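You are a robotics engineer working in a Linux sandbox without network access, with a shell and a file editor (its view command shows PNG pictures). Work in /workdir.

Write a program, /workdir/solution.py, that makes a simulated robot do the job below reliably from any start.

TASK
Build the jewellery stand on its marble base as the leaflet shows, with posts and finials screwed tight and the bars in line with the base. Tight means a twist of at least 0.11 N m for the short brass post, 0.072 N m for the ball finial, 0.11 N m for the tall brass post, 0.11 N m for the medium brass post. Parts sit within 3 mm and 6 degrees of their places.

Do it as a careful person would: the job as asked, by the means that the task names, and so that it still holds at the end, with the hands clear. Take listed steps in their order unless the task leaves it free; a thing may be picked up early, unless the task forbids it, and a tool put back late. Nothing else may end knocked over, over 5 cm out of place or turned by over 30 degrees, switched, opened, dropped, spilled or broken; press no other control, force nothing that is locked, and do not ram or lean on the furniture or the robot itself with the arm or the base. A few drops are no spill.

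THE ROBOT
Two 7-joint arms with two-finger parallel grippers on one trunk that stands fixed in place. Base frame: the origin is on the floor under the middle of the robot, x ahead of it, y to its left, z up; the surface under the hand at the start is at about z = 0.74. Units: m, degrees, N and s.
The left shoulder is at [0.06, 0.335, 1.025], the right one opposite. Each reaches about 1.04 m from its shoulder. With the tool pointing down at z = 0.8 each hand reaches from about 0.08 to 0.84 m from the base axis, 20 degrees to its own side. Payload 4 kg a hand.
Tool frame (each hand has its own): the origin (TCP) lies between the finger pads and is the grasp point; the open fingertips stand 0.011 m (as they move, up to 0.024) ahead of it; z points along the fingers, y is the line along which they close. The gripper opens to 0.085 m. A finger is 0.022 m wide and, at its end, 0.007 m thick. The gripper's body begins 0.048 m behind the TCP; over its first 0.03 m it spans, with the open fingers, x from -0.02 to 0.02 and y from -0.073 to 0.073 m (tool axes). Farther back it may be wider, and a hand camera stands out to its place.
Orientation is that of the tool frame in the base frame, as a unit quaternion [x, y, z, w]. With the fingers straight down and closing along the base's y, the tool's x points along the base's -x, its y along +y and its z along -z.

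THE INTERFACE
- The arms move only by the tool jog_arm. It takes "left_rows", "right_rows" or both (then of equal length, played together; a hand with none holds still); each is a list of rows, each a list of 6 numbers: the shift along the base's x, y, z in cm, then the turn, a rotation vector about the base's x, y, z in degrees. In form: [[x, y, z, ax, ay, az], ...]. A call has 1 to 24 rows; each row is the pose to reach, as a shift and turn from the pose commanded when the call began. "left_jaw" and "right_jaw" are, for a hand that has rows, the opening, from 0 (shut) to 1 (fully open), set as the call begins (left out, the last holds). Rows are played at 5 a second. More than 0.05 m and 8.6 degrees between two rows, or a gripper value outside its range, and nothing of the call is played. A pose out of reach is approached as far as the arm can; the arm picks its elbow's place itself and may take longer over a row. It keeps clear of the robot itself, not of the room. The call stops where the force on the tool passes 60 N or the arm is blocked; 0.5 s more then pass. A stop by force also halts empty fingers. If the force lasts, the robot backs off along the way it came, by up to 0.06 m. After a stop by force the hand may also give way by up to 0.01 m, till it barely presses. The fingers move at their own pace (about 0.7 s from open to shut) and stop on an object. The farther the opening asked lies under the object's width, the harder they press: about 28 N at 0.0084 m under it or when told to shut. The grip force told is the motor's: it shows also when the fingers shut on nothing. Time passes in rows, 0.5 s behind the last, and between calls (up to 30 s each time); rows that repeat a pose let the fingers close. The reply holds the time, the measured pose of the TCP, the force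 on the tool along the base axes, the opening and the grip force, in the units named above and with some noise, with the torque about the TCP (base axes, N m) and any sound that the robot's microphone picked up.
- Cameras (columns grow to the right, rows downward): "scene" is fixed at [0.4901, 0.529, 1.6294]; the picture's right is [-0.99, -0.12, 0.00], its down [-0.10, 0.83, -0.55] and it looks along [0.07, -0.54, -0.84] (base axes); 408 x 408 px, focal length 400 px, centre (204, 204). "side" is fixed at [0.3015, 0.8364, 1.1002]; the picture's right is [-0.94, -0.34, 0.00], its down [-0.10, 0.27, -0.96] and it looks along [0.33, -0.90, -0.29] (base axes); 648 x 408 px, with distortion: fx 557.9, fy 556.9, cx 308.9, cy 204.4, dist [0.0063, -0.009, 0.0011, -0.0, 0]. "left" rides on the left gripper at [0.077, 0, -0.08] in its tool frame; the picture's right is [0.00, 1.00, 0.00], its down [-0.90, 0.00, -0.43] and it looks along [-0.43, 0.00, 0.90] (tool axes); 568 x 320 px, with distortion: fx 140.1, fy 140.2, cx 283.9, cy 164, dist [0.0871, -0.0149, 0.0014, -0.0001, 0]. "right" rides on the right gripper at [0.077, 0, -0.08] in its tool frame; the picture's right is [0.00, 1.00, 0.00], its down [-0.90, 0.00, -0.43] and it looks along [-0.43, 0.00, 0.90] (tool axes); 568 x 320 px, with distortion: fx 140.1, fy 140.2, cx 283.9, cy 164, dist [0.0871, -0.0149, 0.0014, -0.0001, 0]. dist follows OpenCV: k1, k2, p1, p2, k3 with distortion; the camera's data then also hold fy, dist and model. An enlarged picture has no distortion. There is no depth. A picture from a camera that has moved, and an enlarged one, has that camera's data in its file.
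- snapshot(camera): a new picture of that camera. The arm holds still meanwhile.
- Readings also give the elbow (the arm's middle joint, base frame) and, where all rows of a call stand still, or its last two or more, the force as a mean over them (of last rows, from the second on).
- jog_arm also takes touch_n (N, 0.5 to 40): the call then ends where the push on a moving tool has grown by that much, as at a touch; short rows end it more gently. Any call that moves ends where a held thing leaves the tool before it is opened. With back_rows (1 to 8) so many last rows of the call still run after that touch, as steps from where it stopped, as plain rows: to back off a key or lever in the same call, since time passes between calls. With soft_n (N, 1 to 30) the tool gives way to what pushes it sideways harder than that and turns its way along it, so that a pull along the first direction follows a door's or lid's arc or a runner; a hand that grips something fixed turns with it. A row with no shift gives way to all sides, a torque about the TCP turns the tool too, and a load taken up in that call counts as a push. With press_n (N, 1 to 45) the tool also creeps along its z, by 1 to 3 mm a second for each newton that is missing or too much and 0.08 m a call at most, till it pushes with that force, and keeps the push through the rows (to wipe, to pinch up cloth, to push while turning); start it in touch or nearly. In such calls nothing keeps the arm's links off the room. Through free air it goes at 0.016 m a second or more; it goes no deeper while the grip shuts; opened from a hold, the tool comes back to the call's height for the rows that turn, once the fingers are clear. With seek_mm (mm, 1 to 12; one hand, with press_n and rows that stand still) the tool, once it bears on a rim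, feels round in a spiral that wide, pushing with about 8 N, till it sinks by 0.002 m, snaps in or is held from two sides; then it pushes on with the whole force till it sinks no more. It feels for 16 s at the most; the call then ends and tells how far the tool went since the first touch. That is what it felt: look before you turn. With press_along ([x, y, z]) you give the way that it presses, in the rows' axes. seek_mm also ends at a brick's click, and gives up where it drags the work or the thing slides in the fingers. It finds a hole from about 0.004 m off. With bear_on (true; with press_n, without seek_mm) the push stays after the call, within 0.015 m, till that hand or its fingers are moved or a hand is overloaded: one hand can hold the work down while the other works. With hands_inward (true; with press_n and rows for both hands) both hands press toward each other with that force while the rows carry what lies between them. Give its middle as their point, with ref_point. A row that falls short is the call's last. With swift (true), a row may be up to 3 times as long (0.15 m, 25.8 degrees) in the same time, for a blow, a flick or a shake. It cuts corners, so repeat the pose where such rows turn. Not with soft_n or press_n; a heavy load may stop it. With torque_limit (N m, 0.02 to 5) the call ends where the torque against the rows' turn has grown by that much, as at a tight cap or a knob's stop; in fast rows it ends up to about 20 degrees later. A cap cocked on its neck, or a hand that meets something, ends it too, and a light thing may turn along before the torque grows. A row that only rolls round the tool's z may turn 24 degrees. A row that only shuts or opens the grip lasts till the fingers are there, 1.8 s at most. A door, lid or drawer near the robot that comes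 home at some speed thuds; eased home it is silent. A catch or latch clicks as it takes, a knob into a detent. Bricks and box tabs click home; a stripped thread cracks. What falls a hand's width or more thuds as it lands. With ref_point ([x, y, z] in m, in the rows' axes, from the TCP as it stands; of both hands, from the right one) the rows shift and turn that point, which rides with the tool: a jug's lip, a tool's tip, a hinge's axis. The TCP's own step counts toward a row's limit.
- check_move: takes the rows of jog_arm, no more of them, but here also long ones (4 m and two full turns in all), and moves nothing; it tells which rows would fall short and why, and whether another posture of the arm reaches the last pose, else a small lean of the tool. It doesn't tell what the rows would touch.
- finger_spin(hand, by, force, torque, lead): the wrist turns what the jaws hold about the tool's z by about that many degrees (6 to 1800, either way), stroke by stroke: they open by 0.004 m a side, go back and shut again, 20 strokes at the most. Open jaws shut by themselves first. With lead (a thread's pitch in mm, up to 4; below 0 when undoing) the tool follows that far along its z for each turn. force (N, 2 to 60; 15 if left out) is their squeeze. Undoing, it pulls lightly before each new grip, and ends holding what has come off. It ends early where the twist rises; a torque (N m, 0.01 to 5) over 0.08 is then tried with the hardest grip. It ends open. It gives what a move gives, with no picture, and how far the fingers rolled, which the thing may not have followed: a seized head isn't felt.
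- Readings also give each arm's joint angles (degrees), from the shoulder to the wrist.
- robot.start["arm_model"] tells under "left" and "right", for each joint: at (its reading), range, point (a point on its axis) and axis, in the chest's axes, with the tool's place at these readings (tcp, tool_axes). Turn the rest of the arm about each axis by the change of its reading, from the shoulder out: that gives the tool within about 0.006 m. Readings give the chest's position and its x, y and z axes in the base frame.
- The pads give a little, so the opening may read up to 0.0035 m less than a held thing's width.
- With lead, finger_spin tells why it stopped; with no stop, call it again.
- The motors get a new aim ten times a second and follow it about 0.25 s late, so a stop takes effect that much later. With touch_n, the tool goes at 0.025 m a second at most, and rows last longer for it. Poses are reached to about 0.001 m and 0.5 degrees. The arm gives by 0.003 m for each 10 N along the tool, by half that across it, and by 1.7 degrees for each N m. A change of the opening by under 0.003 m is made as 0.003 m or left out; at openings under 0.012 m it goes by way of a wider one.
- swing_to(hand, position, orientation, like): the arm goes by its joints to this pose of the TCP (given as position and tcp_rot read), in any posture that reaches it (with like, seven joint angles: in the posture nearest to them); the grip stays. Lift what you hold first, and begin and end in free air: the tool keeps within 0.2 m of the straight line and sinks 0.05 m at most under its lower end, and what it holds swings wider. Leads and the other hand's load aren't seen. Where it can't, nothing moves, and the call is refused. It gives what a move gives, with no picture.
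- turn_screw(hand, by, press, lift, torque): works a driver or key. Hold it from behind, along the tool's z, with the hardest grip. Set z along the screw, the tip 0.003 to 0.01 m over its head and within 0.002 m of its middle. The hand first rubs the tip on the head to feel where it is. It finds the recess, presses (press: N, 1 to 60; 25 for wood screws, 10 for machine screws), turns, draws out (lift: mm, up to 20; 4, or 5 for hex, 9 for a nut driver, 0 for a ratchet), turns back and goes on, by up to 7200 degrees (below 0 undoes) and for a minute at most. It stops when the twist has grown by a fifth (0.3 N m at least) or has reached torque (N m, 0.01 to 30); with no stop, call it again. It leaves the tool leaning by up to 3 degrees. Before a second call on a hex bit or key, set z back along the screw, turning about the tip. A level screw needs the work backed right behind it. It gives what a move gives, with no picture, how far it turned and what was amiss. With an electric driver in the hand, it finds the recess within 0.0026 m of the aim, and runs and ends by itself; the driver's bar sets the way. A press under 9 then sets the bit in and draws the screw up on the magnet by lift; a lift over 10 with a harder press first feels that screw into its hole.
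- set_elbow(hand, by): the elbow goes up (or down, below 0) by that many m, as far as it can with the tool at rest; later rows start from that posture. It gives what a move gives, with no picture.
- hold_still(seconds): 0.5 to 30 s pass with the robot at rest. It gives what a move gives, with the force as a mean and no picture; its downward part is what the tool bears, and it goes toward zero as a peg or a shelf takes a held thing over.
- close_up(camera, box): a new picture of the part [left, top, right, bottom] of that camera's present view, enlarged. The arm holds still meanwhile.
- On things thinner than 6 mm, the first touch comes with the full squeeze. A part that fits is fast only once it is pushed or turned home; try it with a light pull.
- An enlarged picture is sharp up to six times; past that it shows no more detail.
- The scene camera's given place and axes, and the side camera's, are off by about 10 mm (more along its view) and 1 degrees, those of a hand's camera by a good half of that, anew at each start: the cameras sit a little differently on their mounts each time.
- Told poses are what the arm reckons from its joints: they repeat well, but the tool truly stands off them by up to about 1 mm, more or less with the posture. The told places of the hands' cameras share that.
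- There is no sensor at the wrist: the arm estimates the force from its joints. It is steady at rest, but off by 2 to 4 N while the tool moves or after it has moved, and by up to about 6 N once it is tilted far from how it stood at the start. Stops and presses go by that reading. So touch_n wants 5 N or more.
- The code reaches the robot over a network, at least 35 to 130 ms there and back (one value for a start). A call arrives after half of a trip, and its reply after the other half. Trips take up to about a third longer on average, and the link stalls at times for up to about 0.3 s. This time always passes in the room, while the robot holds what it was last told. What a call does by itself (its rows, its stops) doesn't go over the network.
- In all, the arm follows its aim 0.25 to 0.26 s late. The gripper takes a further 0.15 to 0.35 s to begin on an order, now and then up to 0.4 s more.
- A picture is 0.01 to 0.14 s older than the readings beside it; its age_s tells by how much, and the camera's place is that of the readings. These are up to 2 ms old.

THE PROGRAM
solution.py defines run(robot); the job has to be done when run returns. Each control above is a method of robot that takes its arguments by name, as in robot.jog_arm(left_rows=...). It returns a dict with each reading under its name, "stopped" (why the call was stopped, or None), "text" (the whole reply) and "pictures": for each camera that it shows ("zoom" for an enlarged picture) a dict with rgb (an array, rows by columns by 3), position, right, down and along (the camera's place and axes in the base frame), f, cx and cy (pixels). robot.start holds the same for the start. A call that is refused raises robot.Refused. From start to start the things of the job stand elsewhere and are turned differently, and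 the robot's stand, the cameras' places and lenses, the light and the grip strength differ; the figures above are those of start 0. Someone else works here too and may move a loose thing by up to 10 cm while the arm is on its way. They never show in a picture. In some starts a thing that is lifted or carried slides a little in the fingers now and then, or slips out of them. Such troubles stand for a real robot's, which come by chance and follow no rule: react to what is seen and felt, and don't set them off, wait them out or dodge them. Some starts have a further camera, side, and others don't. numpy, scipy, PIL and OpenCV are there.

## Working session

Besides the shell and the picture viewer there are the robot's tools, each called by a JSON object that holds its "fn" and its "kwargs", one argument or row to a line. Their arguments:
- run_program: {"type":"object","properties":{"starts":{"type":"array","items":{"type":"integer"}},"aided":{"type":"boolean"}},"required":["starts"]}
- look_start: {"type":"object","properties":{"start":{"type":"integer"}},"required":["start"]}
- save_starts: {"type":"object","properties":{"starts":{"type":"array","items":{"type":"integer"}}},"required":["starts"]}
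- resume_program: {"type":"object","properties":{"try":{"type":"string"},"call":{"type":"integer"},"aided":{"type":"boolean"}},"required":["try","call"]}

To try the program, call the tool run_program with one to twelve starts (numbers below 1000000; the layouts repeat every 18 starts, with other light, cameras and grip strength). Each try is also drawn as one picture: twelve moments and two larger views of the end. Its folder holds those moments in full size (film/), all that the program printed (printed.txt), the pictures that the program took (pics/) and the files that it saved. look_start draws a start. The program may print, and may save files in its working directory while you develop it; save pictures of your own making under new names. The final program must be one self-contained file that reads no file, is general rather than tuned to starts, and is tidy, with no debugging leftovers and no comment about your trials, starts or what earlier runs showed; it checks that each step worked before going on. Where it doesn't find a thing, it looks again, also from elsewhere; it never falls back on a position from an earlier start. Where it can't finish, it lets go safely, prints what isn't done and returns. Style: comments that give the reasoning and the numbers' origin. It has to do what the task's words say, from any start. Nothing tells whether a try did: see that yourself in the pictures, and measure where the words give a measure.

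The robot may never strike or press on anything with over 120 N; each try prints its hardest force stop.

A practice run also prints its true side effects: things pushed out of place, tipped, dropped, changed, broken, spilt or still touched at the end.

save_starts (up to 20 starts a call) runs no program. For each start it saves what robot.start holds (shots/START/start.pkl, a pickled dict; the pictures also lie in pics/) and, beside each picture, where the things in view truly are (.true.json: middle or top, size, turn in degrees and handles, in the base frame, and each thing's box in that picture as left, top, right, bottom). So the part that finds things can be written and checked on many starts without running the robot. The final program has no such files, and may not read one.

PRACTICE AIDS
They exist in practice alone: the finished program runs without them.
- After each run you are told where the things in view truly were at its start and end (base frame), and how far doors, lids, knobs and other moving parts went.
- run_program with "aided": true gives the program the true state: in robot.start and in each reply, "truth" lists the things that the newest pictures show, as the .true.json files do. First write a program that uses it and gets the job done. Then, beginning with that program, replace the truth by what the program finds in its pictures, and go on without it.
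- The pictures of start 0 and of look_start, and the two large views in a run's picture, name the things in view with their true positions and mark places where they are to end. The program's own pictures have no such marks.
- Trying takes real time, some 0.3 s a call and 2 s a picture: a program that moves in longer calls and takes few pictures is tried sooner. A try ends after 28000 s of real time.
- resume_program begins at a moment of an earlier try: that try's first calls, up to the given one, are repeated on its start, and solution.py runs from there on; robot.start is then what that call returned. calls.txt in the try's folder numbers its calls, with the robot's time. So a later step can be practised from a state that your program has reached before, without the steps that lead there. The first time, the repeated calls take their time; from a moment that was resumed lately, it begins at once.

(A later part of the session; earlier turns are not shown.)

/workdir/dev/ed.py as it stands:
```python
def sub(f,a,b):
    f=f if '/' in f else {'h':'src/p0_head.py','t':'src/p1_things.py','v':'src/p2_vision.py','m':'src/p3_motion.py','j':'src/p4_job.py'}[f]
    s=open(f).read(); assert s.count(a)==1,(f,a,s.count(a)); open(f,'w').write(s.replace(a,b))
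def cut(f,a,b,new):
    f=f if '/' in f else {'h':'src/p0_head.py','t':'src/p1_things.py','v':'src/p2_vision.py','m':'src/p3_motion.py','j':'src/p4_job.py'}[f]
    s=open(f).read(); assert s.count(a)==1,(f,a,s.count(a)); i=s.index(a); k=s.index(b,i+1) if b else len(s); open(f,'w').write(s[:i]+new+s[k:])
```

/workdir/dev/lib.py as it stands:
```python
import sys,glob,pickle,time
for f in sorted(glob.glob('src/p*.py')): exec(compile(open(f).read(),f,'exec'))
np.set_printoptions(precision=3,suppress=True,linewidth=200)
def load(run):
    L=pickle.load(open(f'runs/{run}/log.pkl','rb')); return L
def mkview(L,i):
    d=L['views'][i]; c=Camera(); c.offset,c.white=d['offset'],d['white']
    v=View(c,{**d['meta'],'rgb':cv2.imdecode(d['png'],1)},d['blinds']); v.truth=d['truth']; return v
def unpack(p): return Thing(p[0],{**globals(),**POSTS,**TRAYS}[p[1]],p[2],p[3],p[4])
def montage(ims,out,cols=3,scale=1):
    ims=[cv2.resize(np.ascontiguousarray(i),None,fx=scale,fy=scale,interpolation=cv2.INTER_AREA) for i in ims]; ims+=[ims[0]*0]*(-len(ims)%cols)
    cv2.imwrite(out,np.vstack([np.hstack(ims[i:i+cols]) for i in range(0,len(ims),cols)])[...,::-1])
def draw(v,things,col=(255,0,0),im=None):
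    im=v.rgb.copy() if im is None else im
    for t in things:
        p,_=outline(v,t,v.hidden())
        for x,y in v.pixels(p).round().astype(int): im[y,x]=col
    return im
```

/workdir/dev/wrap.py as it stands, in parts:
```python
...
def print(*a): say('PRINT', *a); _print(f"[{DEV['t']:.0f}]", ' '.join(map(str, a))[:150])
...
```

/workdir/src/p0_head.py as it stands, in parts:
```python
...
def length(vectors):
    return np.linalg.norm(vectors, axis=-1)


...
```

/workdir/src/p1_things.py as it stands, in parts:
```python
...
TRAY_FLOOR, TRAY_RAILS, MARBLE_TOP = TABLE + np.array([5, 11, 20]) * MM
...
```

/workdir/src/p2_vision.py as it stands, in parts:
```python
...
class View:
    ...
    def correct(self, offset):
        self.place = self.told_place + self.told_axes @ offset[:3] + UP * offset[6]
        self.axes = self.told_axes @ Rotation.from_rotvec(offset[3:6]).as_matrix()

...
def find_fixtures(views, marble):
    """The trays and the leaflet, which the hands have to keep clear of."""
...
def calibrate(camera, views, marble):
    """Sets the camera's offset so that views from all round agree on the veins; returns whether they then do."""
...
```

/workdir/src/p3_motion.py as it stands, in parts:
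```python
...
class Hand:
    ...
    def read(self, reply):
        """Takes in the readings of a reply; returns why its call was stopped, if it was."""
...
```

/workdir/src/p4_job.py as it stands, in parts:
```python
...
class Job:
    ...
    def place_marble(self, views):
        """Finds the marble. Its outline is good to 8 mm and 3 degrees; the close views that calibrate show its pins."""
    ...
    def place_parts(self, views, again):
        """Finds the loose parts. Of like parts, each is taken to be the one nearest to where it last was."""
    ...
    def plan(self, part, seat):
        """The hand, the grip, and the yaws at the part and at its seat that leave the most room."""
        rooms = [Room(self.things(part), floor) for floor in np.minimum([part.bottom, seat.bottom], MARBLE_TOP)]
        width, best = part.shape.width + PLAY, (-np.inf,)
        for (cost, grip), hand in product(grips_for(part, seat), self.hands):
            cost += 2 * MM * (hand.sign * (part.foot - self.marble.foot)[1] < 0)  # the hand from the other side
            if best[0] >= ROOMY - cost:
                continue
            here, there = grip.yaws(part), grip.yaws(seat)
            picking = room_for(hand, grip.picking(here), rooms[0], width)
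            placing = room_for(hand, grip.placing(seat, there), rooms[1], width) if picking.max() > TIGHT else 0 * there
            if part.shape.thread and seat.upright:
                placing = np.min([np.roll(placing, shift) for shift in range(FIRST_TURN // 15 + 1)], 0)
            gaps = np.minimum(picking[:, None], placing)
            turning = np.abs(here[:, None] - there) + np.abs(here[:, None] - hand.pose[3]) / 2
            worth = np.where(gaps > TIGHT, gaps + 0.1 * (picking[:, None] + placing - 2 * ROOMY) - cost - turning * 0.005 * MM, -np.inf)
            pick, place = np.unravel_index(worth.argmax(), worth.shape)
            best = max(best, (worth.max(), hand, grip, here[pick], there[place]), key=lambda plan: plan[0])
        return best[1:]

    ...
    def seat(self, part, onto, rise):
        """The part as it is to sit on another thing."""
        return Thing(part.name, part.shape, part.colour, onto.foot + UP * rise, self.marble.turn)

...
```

```bash
cd /workdir && python - <<'E'
exec(open('dev/ed.py').read())
sub('j','''            if part.shape.thread and seat.upright:
''','''            if part.shape.thread and seat.bottom > MARBLE_TOP:  # it has to be turned there, too
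''')
E
cat > dev/v11.py <<'E'
# full survey offline on logged views
exec(open('dev/lib.py').read())
import types
def true_of(thing, truth):
    key = {'collar': 'collar', 'bar': 'bar', 'finial': 'finial'}.get(thing.name, thing.name.split()[0] if 'post' in thing.name else thing.name.split()[-1])
    c = [t for t in truth if key in t['name'] and (key != 'pot' or 'lid' not in t['name'])]
    return min(c, key=lambda t: length(t['centre'] - thing.middle)) if c else None
_far=fit_at_rest; TR=[]
def fit_at_rest(t,*a): r=_far(t,*a); TR.append(f"{t.name[:4]}{'' if t.upright else '~'}{r[0].sum()/max(r[1].sum(),1):.2f}"); return r
for run in sys.argv[1:]:
    L=load(run); t0=time.time(); TR.clear()
    job=Job(types.SimpleNamespace(start=pickle.load(open('shots/0/start.pkl','rb'))))
    V={i:mkview(L,i) for i in range(1,27)}
    for i,v in V.items(): v.camera=job.hands[int(6<i<20)].camera; v.correct(v.camera.offset)
    def cal(hand,ov):
        views=[V[i] for i in (range(13,20) if hand.side=='right' else range(20,27))]
        assert calibrate(hand.camera,views+[v for v in ov if v.camera is hand.camera],job.marble); return views
    job.calibrate=cal; views=[V[i] for i in range(1,13)]
    job.place_marble(views); t1=time.time(); job.fixtures=find_fixtures(views,job.marble); t2=time.time()
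    try: job.place_parts(views,False)
    except Trouble as e: print(e)
    T=[t for v in views for t in v.truth]
    print(run,job.marble.foot,round(job.marble.yaw,2),[(t.name,t.foot[:2].round(3).tolist(),round(t.yaw)) for t in job.fixtures],'cpu',np.diff([t0,t1,t2,time.time()]).round())
    print('   ',' '.join(TR)); print('   ',' '.join(f"{p.name[:4]}{((p.middle-true_of(p,T)['centre'])*1000).round().astype(int)}" for p in job.parts if p.foot is not None))
E
(python dev/k2.py 1 post 8 > tmp/o1.txt 2>&1; python dev/v11.py 022_start36 >> tmp/o1.txt 2>&1 ) & python dev/v11.py 022_start22 022_start31 022_start20 > tmp/o2.txt 2>&1; wait; cat tmp/o1.txt tmp/o2.txt
```

```text
2 short post [0.411 0.213] 4 sho:r-14>72 cpu 1
2 tall post [0.416 0.024] 14 tal:l6>-82 cpu 1
2 medium post [0.425 0.119] -15 med:r-14>73 cpu 0
2 short post [0.736 0.008] 127 sho:l-16 sho:r-14>72 cpu 2
12 tall post [0.459 0.268] 91 tal:l14>-74 cpu 0
9 medium post [0.433 0.298] 66 med:l14>-73 cpu 0
12 short post [0.403 0.122] 136 sho:r-14>72 cpu 1
15 tall post [ 0.734 -0.183] 79 tal:r0 tal:l-6>82 cpu 1
022_start36 [0.573 0.01  0.76 ] -0.05 [('tray', [0.616, 0.29], 0), ('tray', [0.62, -0.27], -1), ('leaflet', [0.782, 0.145], -2)] cpu [ 8.  5. 37.]
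    coll0.91 coll0.85 coll0.87 fini0.77 fini0.76 fini0.75 teal0.97 pink0.95 pot0.83 bar0.95 bar0.95 bar0.97 crea0.95 tall0.92 shor0.88 medi0.91 lid0.86
    coll[0 0 0] coll[0 0 0] coll[0 0 0] shor[0 0 0] tall[ 0 -1  1] medi[0 0 0] bar[0 0 0] bar[0 0 0] bar[0 0 0] fini[ 0 -1  0] fini[0 0 0] fini[  0 -60   0] pink[0 0 0] teal[1 0 0] crea[0 0 0] pot[0 0 0] lid[0 0 0]
022_start22 [ 0.623 -0.04   0.76 ] -0.0 [('tray', [0.65, 0.24], 0), ('tray', [0.67, -0.32], 1), ('leaflet', [0.803, 0.012], 1)] cpu [ 9.  6. 18.]
    fini0.78 fini0.79 coll0.84 coll0.91 coll0.85 fini0.78 crea0.96 teal0.98 bar0.93 bar0.88 bar0.77 pink0.97 pot0.73 tall0.96 medi0.91 shor0.86 lid0.81
    coll[0 0 0] coll[0 0 0] coll[0 0 0] shor[0 0 0] tall[0 0 1] medi[ 0 -1  0] bar[0 1 0] bar[0 1 0] bar[1 1 0] fini[-1  0  0] fini[-1  0  0] fini[ -1 -60   0] pink[1 1 0] teal[0 1 0] crea[0 1 0] pot[1 1 0] lid[1 1 0]
022_start31 [0.623 0.01  0.76 ] 0.03 [('tray', [0.664, 0.29], -2), ('tray', [0.67, -0.27], 1), ('leaflet', [0.834, 0.01], 0)] cpu [ 8.  7. 20.]
    fini0.76 fini0.80 fini0.80 coll0.89 coll0.86 coll0.84 crea0.98 bar0.94 teal0.97 bar0.86 bar0.78 pink0.99 pot0.99 tall0.97 shor0.93 medi0.98 lid0.94
    coll[-1  1  0] coll[0 1 0] coll[-1  1  0] shor[0 1 0] tall[0 1 1] medi[-1  1  0] bar[0 0 0] bar[0 0 0] bar[0 0 0] fini[-1  0  0] fini[-1  0  0] fini[ -3 -60   0] pink[0 0 0] teal[0 0 0] crea[0 0 0] pot[0 0 0] lid[0 0 0]
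022_start20 [0.573 0.01  0.76 ] -0.01 [('tray', [0.616, 0.286], -1), ('tray', [0.62, -0.27], 1), ('leaflet', [0.785, 0.01], 0)] cpu [ 8.  7. 21.]
    coll0.88 coll0.88 coll0.88 fini0.75 teal0.99 fini0.80 fini0.72 pink0.98 bar0.95 bar0.90 pot0.85 bar0.94 crea0.40 crea~0.96 shor0.88 tall0.93 medi0.90 lid0.93
    coll[0 1 0] coll[-1  0  0] coll[-1  1  0] shor[0 1 0] tall[0 1 1] medi[0 1 0] bar[0 0 0] bar[0 0 0] bar[0 0 0] fini[0 0 0] fini[-1  0  0] fini[ -2 -60   0] pink[0 0 0] teal[0 0 0] crea[-1  0  1] pot[0 0 0] lid[0 0 0]
```

```bash
cd /workdir && wc -l src/*.py && cat src/p0_head.py src/p1_things.py
```

```text
   46 src/p0_head.py
  123 src/p1_things.py
  404 src/p2_vision.py
  271 src/p3_motion.py
  601 src/p4_job.py
 1445 total
"""Builds the jewellery stand with two arms and their hand cameras."""
from functools import partial
from itertools import product

import cv2
import numpy as np
from scipy import ndimage
from scipy.spatial import ConvexHull
from scipy.spatial.transform import Rotation

MM = 0.001
UP = np.array([0.0, 0.0, 1.0])
DOWN = np.diag([-1.0, 1.0, -1.0])  # the tool's axes with the fingers straight down
TABLE = 0.74


class Trouble(Exception):
    """A step did not work; the message says what was seen or felt."""


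def turned(axes, degrees):
    return Rotation.from_euler(axes, degrees, degrees=True).as_matrix()


def length(vectors):
    return np.linalg.norm(vectors, axis=-1)


def unit(vectors):
    return vectors / length(vectors)[..., None]


def azimuth(vectors):
    return np.degrees(np.arctan2(vectors[..., 1], vectors[..., 0]))


def wrapped(degrees, period=360):
    return (degrees + period / 2) % period - period / 2


def grid(centre, half, step):
    """Points over a level rectangle; rows run along x and columns along y."""
    x, y = (middle + np.arange(-reach, reach + step / 2, step) for middle, reach in zip(centre, half))
    return np.stack(np.broadcast_arrays(x[:, None], y, centre[2]), -1)


# ---------------------------------------------------------------------------------------------
# The things. Their sizes are those of the kit, in mm; their places come from the pictures alone.
# ---------------------------------------------------------------------------------------------

def lathe(*profile, y=0):
    """The corners of a round, convex piece with these (radius, height) pairs."""
    around = turned("z", np.arange(0, 360, 11.25)[:, None])[:, :, 0]
    return np.vstack([radius * around + [0, y, height] for radius, height in profile]) * MM


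def block(x, y, z):
    """The corners of a box with these (from, to) pairs."""
    return np.array(list(product(x, y, z))) * MM


def edge_points(hull):
    """Points along the creases of a convex hull, at most 4 mm apart."""
    for face, neighbours, plane in zip(hull.simplices, hull.neighbors, hull.equations):
        for corner, neighbour in enumerate(neighbours):
            if plane[:3] @ hull.equations[neighbour, :3] < 0.999:
                a, b = hull.points[np.delete(face, corner)]
                yield np.linspace(a, b, int(length(b - a) / (4 * MM)) + 2)


class Shape:
    """A form of convex pieces, with its origin in the middle of its underside and z up.

    trim: pieces of another colour than the rest.  lying: its tilts at rest on its side.
    width: where it is gripped.  tips: the least height of the fingertips over its underside.
    waist: the least height of the pads' point of contact.  bite: that point's way from the tips.
    thread: its turns, of 1 mm each.
    """

    def __init__(self, *pieces, trim=(), lying=(), width=0, tips=2, waist=0, bite=14, thread=0):
        self.pieces, self.trim, self.lying, self.thread = pieces, trim, lying, thread
        self.width, self.tips, self.waist, self.bite = width * MM, tips * MM, waist * MM, bite * MM
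        hulls = [ConvexHull(piece) for piece in (*pieces, *trim)]
        self.planes = [np.unique(hull.equations.round(6), axis=0) for hull in hulls]
        points = np.vstack([run for hull in hulls for run in edge_points(hull)])
        self.cloud = points[np.unique((points / (4 * MM)).round(), axis=0, return_index=True)[1]]
        self.low, self.high = points.min(0), points.max(0)
        self.middle, self.height = (self.low + self.high) / 2, self.high[2]

    def gap(self, points, pieces=None):
        """How far points lie outside the form, or its first few pieces; below zero inside."""
        return np.min([(points @ planes[:, :3].T + planes[:, 3]).max(-1) for planes in self.planes[:pieces]], 0)


def post_shape(shaft):
    return Shape(lathe((8, 0), (8, shaft - 1), (7, shaft)), lathe((3, shaft), (3, shaft + 20), (2, shaft + 21)),
                 lying=(90,), width=16, waist=shaft - 12, thread=3)


def tray_shape(x, y):
    """Only a tray's rim can be in the way; it stands 11 mm over the table."""
    return Shape(*(block((side * x, side * (x - 3)), (-y, y), (0, 11)) for side in (-1, 1)),
                 *(block((-x, x), (side * y, side * (y - 3)), (0, 11)) for side in (-1, 1)))


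BALL = [(11 * np.sin(angle), 13 - 11 * np.cos(angle)) for angle in np.linspace(0.5, 3.1, 12)]
COLLAR = Shape(lathe((16, 0), (16, 8.5), (14.5, 10)), width=32)
POSTS = {"short": post_shape(60), "tall": post_shape(130), "medium": post_shape(95)}  # from left to right
BAR = Shape(block((-9, 9), (-49, 49), (0, 14)), trim=[lathe((3, 14), (3, 20), y=y) for y in (-43, 43)], width=18)
FINIAL = Shape(lathe(*BALL), lathe((8, 0), (8, 5)), lying=(76.6,), width=22, waist=13, bite=6, thread=6)
CONE = Shape(lathe((13, 0), (13, 18), (3.5, 55), (2, 56)), lying=(104.4,), width=26, tips=2.5)
POT = Shape(lathe((24, 0), (24, 26)), lying=(90,), width=48, tips=10)
LID = Shape(lathe((23.5, 6), (23.5, 10)), lathe((19, 0), (19, 6)), trim=[lathe((7, 10), (7, 26))], width=14, tips=12)
STUD = Shape(lathe((3, 0.5), (3, 16), (2, 17)))
PEG = Shape(lathe((3, 0), (3, 13), (2, 14)))
RING = Shape(lathe((28.5, 0), (28.5, 7)))
SPIGOT_END = Shape(lathe((3, 0), (3, 6), (2, 7)))  # what shows of a post above its bar
MARBLE = Shape(block((-70, 70), (-135, 135), (-20, 0)))
TRAYS = {"blue": tray_shape(125, 95), "dark": tray_shape(150, 95)}
# The leaflet is an A3 board that leans back by 30 degrees on a wedge.
LEAFLET = Shape(np.vstack([block((0, 150), (-210, 210), (0,)), block((150,), (-210, 210), (260,))]))

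# On the marble, from its middle (x away from the robot, y to the left), from left to right.
STUDS = np.array([[39, 107.5, 0], [39, 0, 0], [39, -107.5, 0]]) * MM
PEGS = np.array([[-39, 105.4, 0], [-39, 58.1, 0], [-39, 10.8, 0]]) * MM
RING_PLACE = np.array([-39, -80.5, 0]) * MM
PINS = Shape(*(pin.pieces[0] + place for pin, places in ((STUD, STUDS), (PEG, PEGS), (RING, [RING_PLACE])) for place in places))
TRAY_FLOOR, TRAY_RAILS, MARBLE_TOP = TABLE + np.array([5, 11, 20]) * MM


class Thing:
    """A shape at a place: foot is the middle of its underside, turn holds its axes."""

    def __init__(self, name, shape, colour, foot=None, turn=np.eye(3)):
        self.name, self.shape, self.colour, self.foot, self.turn = name, shape, colour, foot, turn

    def copy(self):
        return Thing(self.name, self.shape, self.colour, self.foot, self.turn)

    def placed(self, points):
        return points @ self.turn.T + self.foot

    def gap(self, points):
        return self.shape.gap((points - self.foot) @ self.turn)

    @property
    def middle(self):
        return self.placed(self.shape.middle)

    @property
    def bottom(self):
        return self.placed(self.shape.cloud)[:, 2].min()

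    @property
    def top(self):
        return self.placed(self.shape.cloud)[:, 2].max()

    @property
    def upright(self):
        return self.turn[2, 2] > 0.9

    @property
    def yaw(self):
        return azimuth(self.turn[:, 1]) - 90

    def hulls(self):
        return [self.placed(piece) for piece in (*self.shape.pieces, *self.shape.trim)]
```

```bash
cd /workdir && cat src/p2_vision.py
```

```text
# ---------------------------------------------------------------------------------------------
# Seeing
# ---------------------------------------------------------------------------------------------

# Typical tones of the materials (see tones), taken against the white of the marble.
PALETTE = {
    "brass": [(1.15, 0.32, -1.0), (0.7, 0.22, -1.0), (0.35, 0.14, -1.6), (0.6, 0.2, 0.0)],
    "walnut": [(0.6, -0.04, -0.9)],
    "pink": [(0.3, -0.28, -0.6), (0.15, -0.16, 0.1)],
    "teal": [(-1.05, 0.5, -1.1), (-0.65, 0.33, -1.1)],
    "cream": [(0.27, 0.06, -0.3), (0.2, 0.05, 0.2)],
    "table": [(-0.03, 0.12, -0.3), (-0.03, 0.12, -1.0)],
    "white": [(0.0, 0.0, 0.0), (0.03, 0.0, -0.7)],
    "dark": [(-0.05, -0.02, -1.35)],
    "blue": [(-0.58, -0.09, -0.9)],
}
TONE_WEIGHTS = np.float32([1, 2.5, 0.2])  # the green axis spreads least, brightness goes with the light


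def tones(rgb):
    """Red against blue, green against both, and brightness, as logarithms: shade barely moves the first two."""
    red, green, blue = np.moveaxis(np.log(cv2.GaussianBlur(rgb.astype(np.float32), (0, 0), 0.8) + 8), 2, 0)
    return np.dstack([red - blue, green - (red + blue) / 2, (red + green + blue) / 3])


class Camera:
    """What calibrate() learns of a hand's camera."""

    def __init__(self):
        self.offset = np.zeros(7)  # shift and turn on its mount, in its own axes; the arm's error in height
        self.white = np.float32([0, 0, 5.3])  # the marble's tones


class View:
    """An enlarged picture; blinds are the convex pieces of the hand that are in it."""

    def __init__(self, camera, picture, blinds=()):
        self.camera, self.rgb, self.blinds = camera, picture["rgb"], blinds
        self.told_place = np.array(picture["position"])
        told_axes = np.array([picture["right"], picture["down"], picture["along"]]).T
        self.told_axes = Rotation.from_matrix(told_axes).as_matrix()
        self.focal = picture["f"]
        self.centre = np.array([picture["cx"], picture["cy"]]) - 0.5  # OpenCV counts from a pixel's middle
        self.correct(camera.offset)

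    def correct(self, offset):
        self.place = self.told_place + self.told_axes @ offset[:3] + UP * offset[6]
        self.axes = self.told_axes @ Rotation.from_rotvec(offset[3:6]).as_matrix()

    def tones(self):
        return tones(self.rgb) - self.camera.white

    def materials(self):
        """For each material, the picture of where it shows."""
        seen = self.tones()
        far = np.array([np.min([length((seen - np.float32(tone)) * TONE_WEIGHTS) for tone in typical], 0)
                        for typical in PALETTE.values()])
        return {name: np.float32(far.argmin(0) == index) for index, name in enumerate(PALETTE)}

    def pixels(self, points):
        local = (points - self.place) @ self.axes
        return local[..., :2] / np.maximum(local[..., 2:], 5 * MM) * self.focal + self.centre

    def on_level(self, pixels, height):
        rays = (pixels - self.centre) / self.focal @ self.axes[:, :2].T + self.axes[:, 2]
        return self.place + rays * (height - self.place[2]) / rays[..., 2:]

    def sample(self, image, points):
        """The image laid out on a level grid of points."""
        rows, columns = np.array(points.shape[:2]) - 1
        corners = np.array([[0, 0], [columns, 0], [0, rows], [columns, rows]])
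        local = (points[corners[:, 1], corners[:, 0]] - self.place) @ self.axes
        steps = np.array([(local[1] - local[0]) / columns, (local[2] - local[0]) / rows, local[0]]).T
        lens = np.array([[self.focal, 0, self.centre[0]], [0, self.focal, self.centre[1]], [0, 0, 1]])
        flat = cv2.warpPerspective(image, lens @ steps, (columns + 1, rows + 1),
                                   flags=cv2.INTER_LINEAR | cv2.WARP_INVERSE_MAP)
        flat[(points - self.place) @ self.axes[:, 2] < 0] = 0
        return flat

    def cover(self, hulls):
        """The picture of where convex pieces show."""
        mask = np.zeros(self.rgb.shape[:2], np.uint8)
        for hull in hulls:
            cv2.fillConvexPoly(mask, cv2.convexHull(self.pixels(hull).round().astype(np.int32)), 1)
        return mask

    def hidden(self, hulls=()):
        """The picture of what the hand and other pieces hide, with a margin."""
        return cv2.dilate(self.cover([*self.blinds, *hulls]), np.ones((7, 7), np.uint8))


def shares(views, images, points):
    """The mean over the views of their images, on a level grid; the last channel tells where there is a view."""
    total = sum(view.sample(image, points) for view, image in zip(views, images))
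    return total / np.maximum(total[..., -1:], 0.9)


def with_seen(view, layers):
    """Layers of a view stacked with the mask of what it sees, for shares()."""
    return np.dstack([*layers, np.ones(view.rgb.shape[:2])]).astype(np.float32) * (1 - view.hidden())[..., None]


def best_rectangle(inside, outside, points, half):
    """The middle and turn of the rectangle that best holds one map and is ringed by another, and its score (0 to 2)."""
    step = points[1, 0, 0] - points[0, 0, 0]
    kernel = grid((0, 0, 0), [step * np.ceil((np.hypot(*half) + 0.015) / step)] * 2, step)
    found = []
    for yaw in range(-40, 41):
        beyond = (np.abs(kernel @ turned("z", yaw))[..., :2] - half).max(-1)
        bands = [(beyond <= 0) & (beyond > -0.03), (beyond > 0) & (beyond < 0.015)]
        score = sum(cv2.filter2D(image, -1, band / band.sum(), borderType=cv2.BORDER_CONSTANT)
                    for image, band in zip((inside, outside), bands))
        best = np.unravel_index(score.argmax(), score.shape)
        found.append((points[best], turned("z", yaw), score[best]))
    return max(found, key=lambda rectangle: rectangle[2])


def find_marble(views):
    """The marble is the pale, colourless rectangle; the table's own tone stands in for a white balance."""
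    images = []
    for view in views:
        seen = view.tones()
        table = np.median(seen[(seen[..., 1] > 0.05) & (seen[..., 2] > -1)], 0)
        redder, greener, brighter = np.moveaxis(seen - table, 2, 0)
        images.append(with_seen(view, [(np.abs(redder) < 0.25) & (greener < -0.07) & (brighter > -0.4)]))
    points = grid((0.6, 0, MARBLE_TOP), (0.3, 0.45), 2 * MM)
    pale = shares(views, images, points)[..., 0]
    foot, turn, score = best_rectangle(pale, 1 - pale, points, MARBLE.high[:2])
    return Thing("marble", MARBLE, "white", foot, turn) if score > 1.35 else None


def find_fixtures(views, marble):
    """The trays and the leaflet, which the hands have to keep clear of."""
    names = ["blue", "dark", "white", "table"]
    images = [with_seen(view, [materials[name] for name in names])
              for view in views for materials in [view.materials()]]
    points = grid((0.66, 0, TRAY_FLOOR), (0.34, 0.65), 2 * MM)
    blue, dark, white, table, seen = np.moveaxis(shares(views, images, points), 2, 0)
    found = []
    for name, share in (("blue", blue), ("dark", dark)):
        middle, turn, score = best_rectangle(share, table, points, TRAYS[name].high[:2])
        if score > 1.1:
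            found.append(Thing("tray", TRAYS[name], name, np.r_[middle[:2], TABLE], turn))
    # Of the leaflet, which stands behind the rest, the front edge and the ends show against the table.
    behind = (points[..., 0] > marble.foot[0] + 0.1) * seen
    for tray in found:
        behind *= (np.abs((points - tray.foot) @ tray.turn)[..., :2] > tray.shape.high[:2] + 5 * MM).any(-1)
    middle, turn, score = best_rectangle((1 - table) * behind, table * behind, points, (0.03, LEAFLET.high[1]))
    if score > 0.9:
        found.append(Thing("leaflet", LEAFLET, "white", np.r_[(middle - 0.03 * turn[:, 0])[:2], TABLE], turn))
        fit(found[-1], views, shifts([10 * MM, 0, 0], [0, 10 * MM, 0]) + turns(0.05 * UP), found[:-1], (15, 8, 4, 2))
    return found


def match_veins(views, marble, step, reach):
    """Rows of (view, other view, pixel in one, pixel in the other) that show the same bit of the marble's veins."""
    half = 16
    local = grid((0, 0, 0), (0.09, 0.155), step)
    points = marble.placed(local)
    maps = []
    for view in views:
        top = view.sample(view.tones() + 9, points) - 9
        usable = (np.abs(local[..., :2]) < MARBLE.high[:2] - 4 * MM).all(-1) & (top[..., 2] > -1.1)
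        usable &= np.abs(top[..., :2]).max(-1) < 0.3  # the brass pins stand off the plane
        veins = cv2.GaussianBlur(top[..., 2], (0, 0), 1.2) - cv2.GaussianBlur(top[..., 2], (0, 0), 6)
        maps.append((veins, ndimage.minimum_filter(usable, 2 * half + 3, mode="constant")))
    matches = []
    for a, (veins, usable) in enumerate(maps):
        corners = cv2.goodFeaturesToTrack(veins, 25, 0.05, half, mask=usable.astype(np.uint8), blockSize=15)
        corners = [] if corners is None else corners[:, 0, ::-1].astype(int)
        for (row, column), (b, (other, also_usable)) in product(corners, enumerate(maps)):
            patch = veins[row - half:row + half + 1, column - half:column + half + 1]
            top, left = max(row - half - reach, 0), max(column - half - reach, 0)
            window = other[top:row + half + reach + 1, left:column + half + reach + 1]
            score = cv2.matchTemplate(window, patch, cv2.TM_CCOEFF_NORMED)
            i, j = np.unravel_index(score.argmax(), score.shape)
            there = (top + i + half, left + j + half)
            peaked = score[i, j] > 0.8 and 0 < i < score.shape[0] - 1 and 0 < j < score.shape[1] - 1
            if a != b and peaked and also_usable[there]:
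                finer = [(p - r) / (2 * (p + r - 2 * q)) for p, q, r in (score[i - 1:i + 2, j], score[i, j - 1:j + 2])]
                point = points[there] + marble.turn[:, :2] @ finer * step
                matches.append((a, b, *views[a].pixels(points[row, column]), *views[b].pixels(point)))
    return np.array(matches)


def likeliest(amounts, slopes, gaps, weights, widths):
    """The amounts, each expected within 1 of zero, that best close the gaps left by the present ones.

    slopes tell how much each amount closes each gap; gaps that stay wider than their widths lose their weight.
    """
    gaps = gaps + slopes @ amounts
    for _ in range(10):
        weighted = slopes.T * weights / (1 + ((gaps - slopes @ amounts) / widths) ** 2)
        amounts = np.linalg.solve(weighted @ slopes + np.eye(len(amounts)), weighted @ gaps)
    return amounts, np.abs(gaps - slopes @ amounts)


def calibrate(camera, views, marble):
    """Sets the camera's offset so that views from all round agree on the veins; returns whether they then do."""
    def apart(amounts):
        errors, gaps = amounts * spread, np.zeros((len(matches), 3))
        for index, (view, of_arm) in enumerate(zip(views, errors[7:].reshape(-1, 6))):
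            view.correct(errors[:7] + np.r_[of_arm, 0])
            first, second = matches[:, 0] == index, matches[:, 1] == index
            gaps[first] += view.on_level(matches[first, 2:4], MARBLE_TOP)
            gaps[second] -= view.on_level(matches[second, 4:6], MARBLE_TOP)
        return gaps[:, :2].ravel()

    # The camera is off by some 6 mm and 0.01 rad on its mount, and the arm by up to 1 mm anew in each posture.
    spread = np.r_[np.repeat([6 * MM, 0.01], 3), MM, np.tile(np.repeat([0.5 * MM, 0.0015], 3), len(views))]
    amounts = np.zeros(len(spread))
    for step, reach in ((0.8 * MM, 30), (0.4 * MM, 8)):
        matches = match_veins(views, marble, step, reach)
        if len(matches) < 100:
            return False
        gaps = apart(amounts)
        slopes = np.array([gaps - apart(amounts + way) for way in np.eye(len(amounts))]).T
        amounts, _ = likeliest(amounts, slopes, gaps, (0.3 * MM) ** -2, step * reach / 12)
        misses = np.abs(apart(amounts))
    points = grid(marble.foot, (0.05, 0.11), 2 * MM)
    seen = np.vstack([view.sample(tones(view.rgb), points) for view in views])
    camera.offset, camera.white = (amounts * spread)[:7], np.median(seen[seen[..., 2] > 4.2], 0)
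    return np.median(misses) < 0.3 * MM


def outline(view, thing, hidden):
    """Points on the thing's outline that the view shows, with the outline's outward normals in the picture."""
    points, normals = [], []
    for piece in map(thing.placed, thing.shape.pieces):
        pixels = view.pixels(piece)
        ring = cv2.convexHull(pixels.astype(np.float32), returnPoints=False)[:, 0]
        ring = np.r_[ring, ring[0]]
        sides = np.diff(pixels[ring], axis=0)
        way = np.r_[0, np.cumsum(length(sides))]
        at = np.arange(0.5, way[-1], max(2.5, way[-1] / 200))
        points.append(np.array([np.interp(at, way, values) for values in piece[ring].T]).T)
        normals.append(unit(sides[np.searchsorted(way, at) - 1, ::-1] * [1, -1]))
    points, normals = np.vstack(points), np.vstack(normals)
    blocked = np.pad((hidden | view.cover(thing.hulls()))[3:-3, 3:-3], 3, constant_values=1)
    column, row = np.clip(view.pixels(points) + 2.5 * normals, 0, np.array(blocked.shape[::-1]) - 1).round().astype(int).T
    shown = blocked[row, column] == 0
    return points[shown], normals[shown]


def find_edges(seen, pixels, normals, colour, reach):
    """How far out along each normal the colour gives way to what lies beyond it; NaN where it does not.

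    seen holds the tones and the plain colours of the picture.
    """
    if not len(pixels):
        return np.zeros(0)
    steps = np.arange(-2 * reach - 8, 2 * reach + 9) / 2
    lines = (pixels[:, None] + normals[:, None] * steps[:, None]).astype(np.float32)
    profile, plain = (cv2.remap(image, lines[..., 0], lines[..., 1], cv2.INTER_CUBIC, borderMode=cv2.BORDER_REPLICATE)
                      for image in seen)
    profile = profile[..., :2] * TONE_WEIGHTS[:2]
    beyond = profile[:, -4:].mean(1, keepdims=True)
    toward = np.float32(PALETTE[colour][0][:2]) * TONE_WEIGHTS[:2] - beyond
    contrast = length(toward) + 1e-6
    # Part of the contrast counts in full: brass mirrors what is round it and so is dull at its sides.
    inside = np.clip(((profile - beyond) * toward).sum(-1) / contrast / np.minimum(0.8 * contrast, 0.45), 0, 1)
    rise = ndimage.correlate1d(inside, np.r_[1:7, 0, -6:0] / 21, axis=1, mode="nearest")
    rough = steps[(rise * np.exp(-0.25 * (steps / reach) ** 2)).argmax(1)]
    # Blur carries a bright colour outward, so the edge itself is the steepest step close by.
    slope = length(ndimage.correlate1d(plain, [1, 1, 0, -1, -1], axis=1, mode="nearest"))
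    fine = steps[(slope * np.exp(-((steps + 0.5 - rough[:, None]) / 3) ** 2)).argmax(1)]
    return np.where((rise.max(1) > 0.3) & (contrast[:, 0] > 0.15), fine, np.nan)


def shifts(*ways):
    return [np.r_[way, 0, 0, 0] for way in ways]


def turns(*ways):
    return [np.r_[0, 0, 0, way] for way in ways]


def fit(thing, views, freedom, others=(), reaches=(5, 3, 1.5, 1)):
    """Moves the thing till its outline lies on the edges in the views.

    freedom lists the ways in which it may move (shifts, and turns about its middle), each as large
    as its likely error; reaches are the search widths of the rounds, in mm. Each view may also be
    shifted, as the arm errs by up to 1 mm, and may show edges a little too far out or in.
    Returns for each view how many points of the outline it confirms, and how many it shows.
    """
    start, freedom = thing.copy(), np.array(freedom)
    amounts, seen = np.zeros(len(freedom) + 3 * len(views)), []
    for view in views:
        far = length(thing.middle - view.place)
        # No edge is to be expected behind a nearer thing, or before one of the same colour.
        masks = [hull for other in others if length(other.middle - view.place) < far or other.colour == thing.colour
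                 for hull in other.hulls()]
        depth = max((thing.middle - view.place) @ view.axes[:, 2], 0.05)
        seen.append(((view.tones(), np.float32(view.rgb)), view.hidden(masks), view.focal * MM / depth, 0.2 + 2 * far))
    for reach in reaches:
        slopes, gaps, noise, owner = [], [], [], []
        for index, (view, (image, hidden, scale, view_error)) in enumerate(zip(views, seen)):  # scale: pixels for a mm
            points, normals = outline(view, thing, hidden)
            pixels, ways = view.pixels(points), freedom[:, None, :3] + np.cross(freedom[:, None, 3:], points - thing.middle)
            own = np.zeros((len(points), len(views), 3))
            own[:, index] = np.c_[normals * view_error, np.full(len(points), 0.15)]
            own = own.reshape(-1, 3 * len(views))
            slopes.append(np.c_[((view.pixels(points + ways / 100) - pixels) * normals).sum(-1).T * 100 / scale, own])
            pixels += normals * scale * (own @ amounts[len(freedom):])[:, None]
            gaps.append(find_edges(image, pixels, normals, thing.colour, 2 + round(reach * scale)) / scale)
            noise += [0.15 + 0.6 / scale] * len(points)
            owner += [index] * len(points)
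        shown, found = np.bincount(owner, minlength=len(views)), np.isfinite(np.concatenate(gaps))
        slopes, gaps, noise, owner = (each[found] for each in (np.vstack(slopes), np.concatenate(gaps), np.array(noise), np.int_(owner)))
        # Neighbouring points err alike, so a view counts as 30 of them at the most.
        amounts, misses = likeliest(amounts, slopes, gaps, np.minimum(30 / shown[owner], 1) / noise ** 2, np.maximum(noise, reach / 4))
        change = amounts[:len(freedom)] @ freedom
        thing.turn = Rotation.from_rotvec(change[3:]).as_matrix() @ start.turn
        thing.foot = start.middle + change[:3] - thing.turn @ thing.shape.middle
    return np.bincount(owner[misses < 2 * noise], minlength=len(views)), shown


def floor_under(point, bases):
    """The level at this point: that of the marble, of a tray's floor or of the table."""
    for base in bases:
        if base.shape is not LEAFLET and (np.abs((point - base.foot) @ base.turn) < base.shape.high)[:2].all():
            return MARBLE_TOP if base.shape is MARBLE else TRAY_FLOOR
    return TABLE


def fit_at_rest(thing, views, others, bases):
    """Fits a loose thing, then sets it on what bears it. Returns as fit() does."""
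    freedom = shifts([5 * MM, 0, 0], [0, 5 * MM, 0])
    if thing.shape is BAR or not thing.upright:
        freedom += turns(0.2 * UP)
    fit(thing, views, freedom + shifts(4 * MM * UP), others)
    drops = thing.bottom - np.array([floor_under(thing.middle, bases)] + [TRAY_RAILS] * (thing.shape is BAR))
    thing.foot = thing.foot - UP * drops[np.abs(drops).argmin()]
    return fit(thing, views, freedom, others, (2, 1, 1))


def guesses(part):
    """The ways in which a part can rest, each with points inside it and in a shell round it, from its middle."""
    shape = part.shape
    step = 3 * MM
    points = np.stack(np.meshgrid(*(np.arange(-n, n + 1) * step for n in
                                    ((shape.high - shape.low) / 2 / step + 3).astype(int))), -1).reshape(-1, 3)
    gap = shape.gap(points + shape.middle, len(shape.pieces))
    choose = np.random.default_rng(0).permutation
    for tilt in (0, *shape.lying):
        for yaw in range(0, 360, 15) if tilt else range(-90, 90, 10) if shape is BAR else [0]:
            turn = turned("ZY", [yaw, tilt])
            height = -((shape.cloud - shape.middle) @ turn[2]).min()
            beside = (gap > 3 * MM) & (gap < 7 * MM) & (points @ turn[2] > 2 * MM - height)
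            yield turn, height, choose(points[gap < -MM])[:150] @ turn.T, choose(points[beside])[:250] @ turn.T


def find_parts(views, parts, others, bases):
    """Things like these parts that show in the views, best first, leaving out what the others account for.

    Each point in space gets the share of the views that show a colour there; a part is where its
    own space is full of its colour and the shell round it is not.
    """
    step, level_step = 2 * MM, 4 * MM
    colours = sorted({part.colour for part in parts})
    points = grid((0.62, 0, TABLE), (0.3, 0.65), step)
    materials = [view.materials() for view in views]
    spaces = {}
    for colour in colours:
        images = [with_seen(view, [shown[colour]]) for view, shown in zip(views, materials)]
        tallest = max(part.shape.height for part in parts if part.colour == colour)
        spaces[colour] = np.dstack([shares(views, images, points + UP * height)[..., 0]
                                    for height in np.arange(0, tallest + 0.035, level_step)])
    offers = []
    for part in {(part.shape, part.colour): part for part in parts}.values():
        space = spaces[part.colour]
        last = np.array(space.shape) - 1
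        cells = np.argwhere(space.max(2) > 0.5)
        for (turn, height, inside, shell), floor in product(guesses(part), (TRAY_FLOOR, MARBLE_TOP)):
            middle = floor + height - TABLE
            kept = cells[space[cells[:, 0], cells[:, 1], round(middle / level_step)] > 0.1]
            means = []
            for offsets in (inside, shell):
                steps = ((offsets + UP * middle) / [step, step, level_step]).round().astype(int)
                x, y = (np.clip(kept[:, axis, None] + steps[:, axis], 0, last[axis]) for axis in (0, 1))
                means.append(space[x, y, np.clip(steps[:, 2], 0, last[2])].mean(1))
            scores = (means[0] - means[1]) * (1 if turn[2, 2] > 0.9 else 0.8)  # of its many turns one always fits by chance
            offers += [(score, part, points[tuple(cell)] + UP * middle, turn)
                       for score, cell in zip(scores[scores > 0.2], kept[scores > 0.2])]
    offers.sort(key=lambda offer: -offer[0])
    middles = np.array([offer[2] for offer in offers]).reshape(-1, 3)
    free = np.ones(len(offers), bool)
    for other in others:
        free &= other.gap(middles) > 4 * MM
    found = []
    for index, (_, part, middle, turn) in enumerate(offers):
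        alike = [sum(each.shape is part.shape and each.colour == part.colour for each in group) for group in (found, parts)]
        if not free[index] or alike[0] == alike[1]:
            continue
        thing = Thing(part.name, part.shape, part.colour, middle - turn @ part.shape.middle, turn)
        confirmed, shown = fit_at_rest(thing, views, [*others, *found], bases)
        if confirmed.sum() > 0.4 * shown.sum() and all(other.gap(thing.middle) > 3 * MM for other in [*others, *found]):
            found.append(thing)
            free &= thing.gap(middles) > 6 * MM
        else:
            free &= (length(middles - middle) > 0.015) | np.array([offer[1] is not part for offer in offers])
    return found
```

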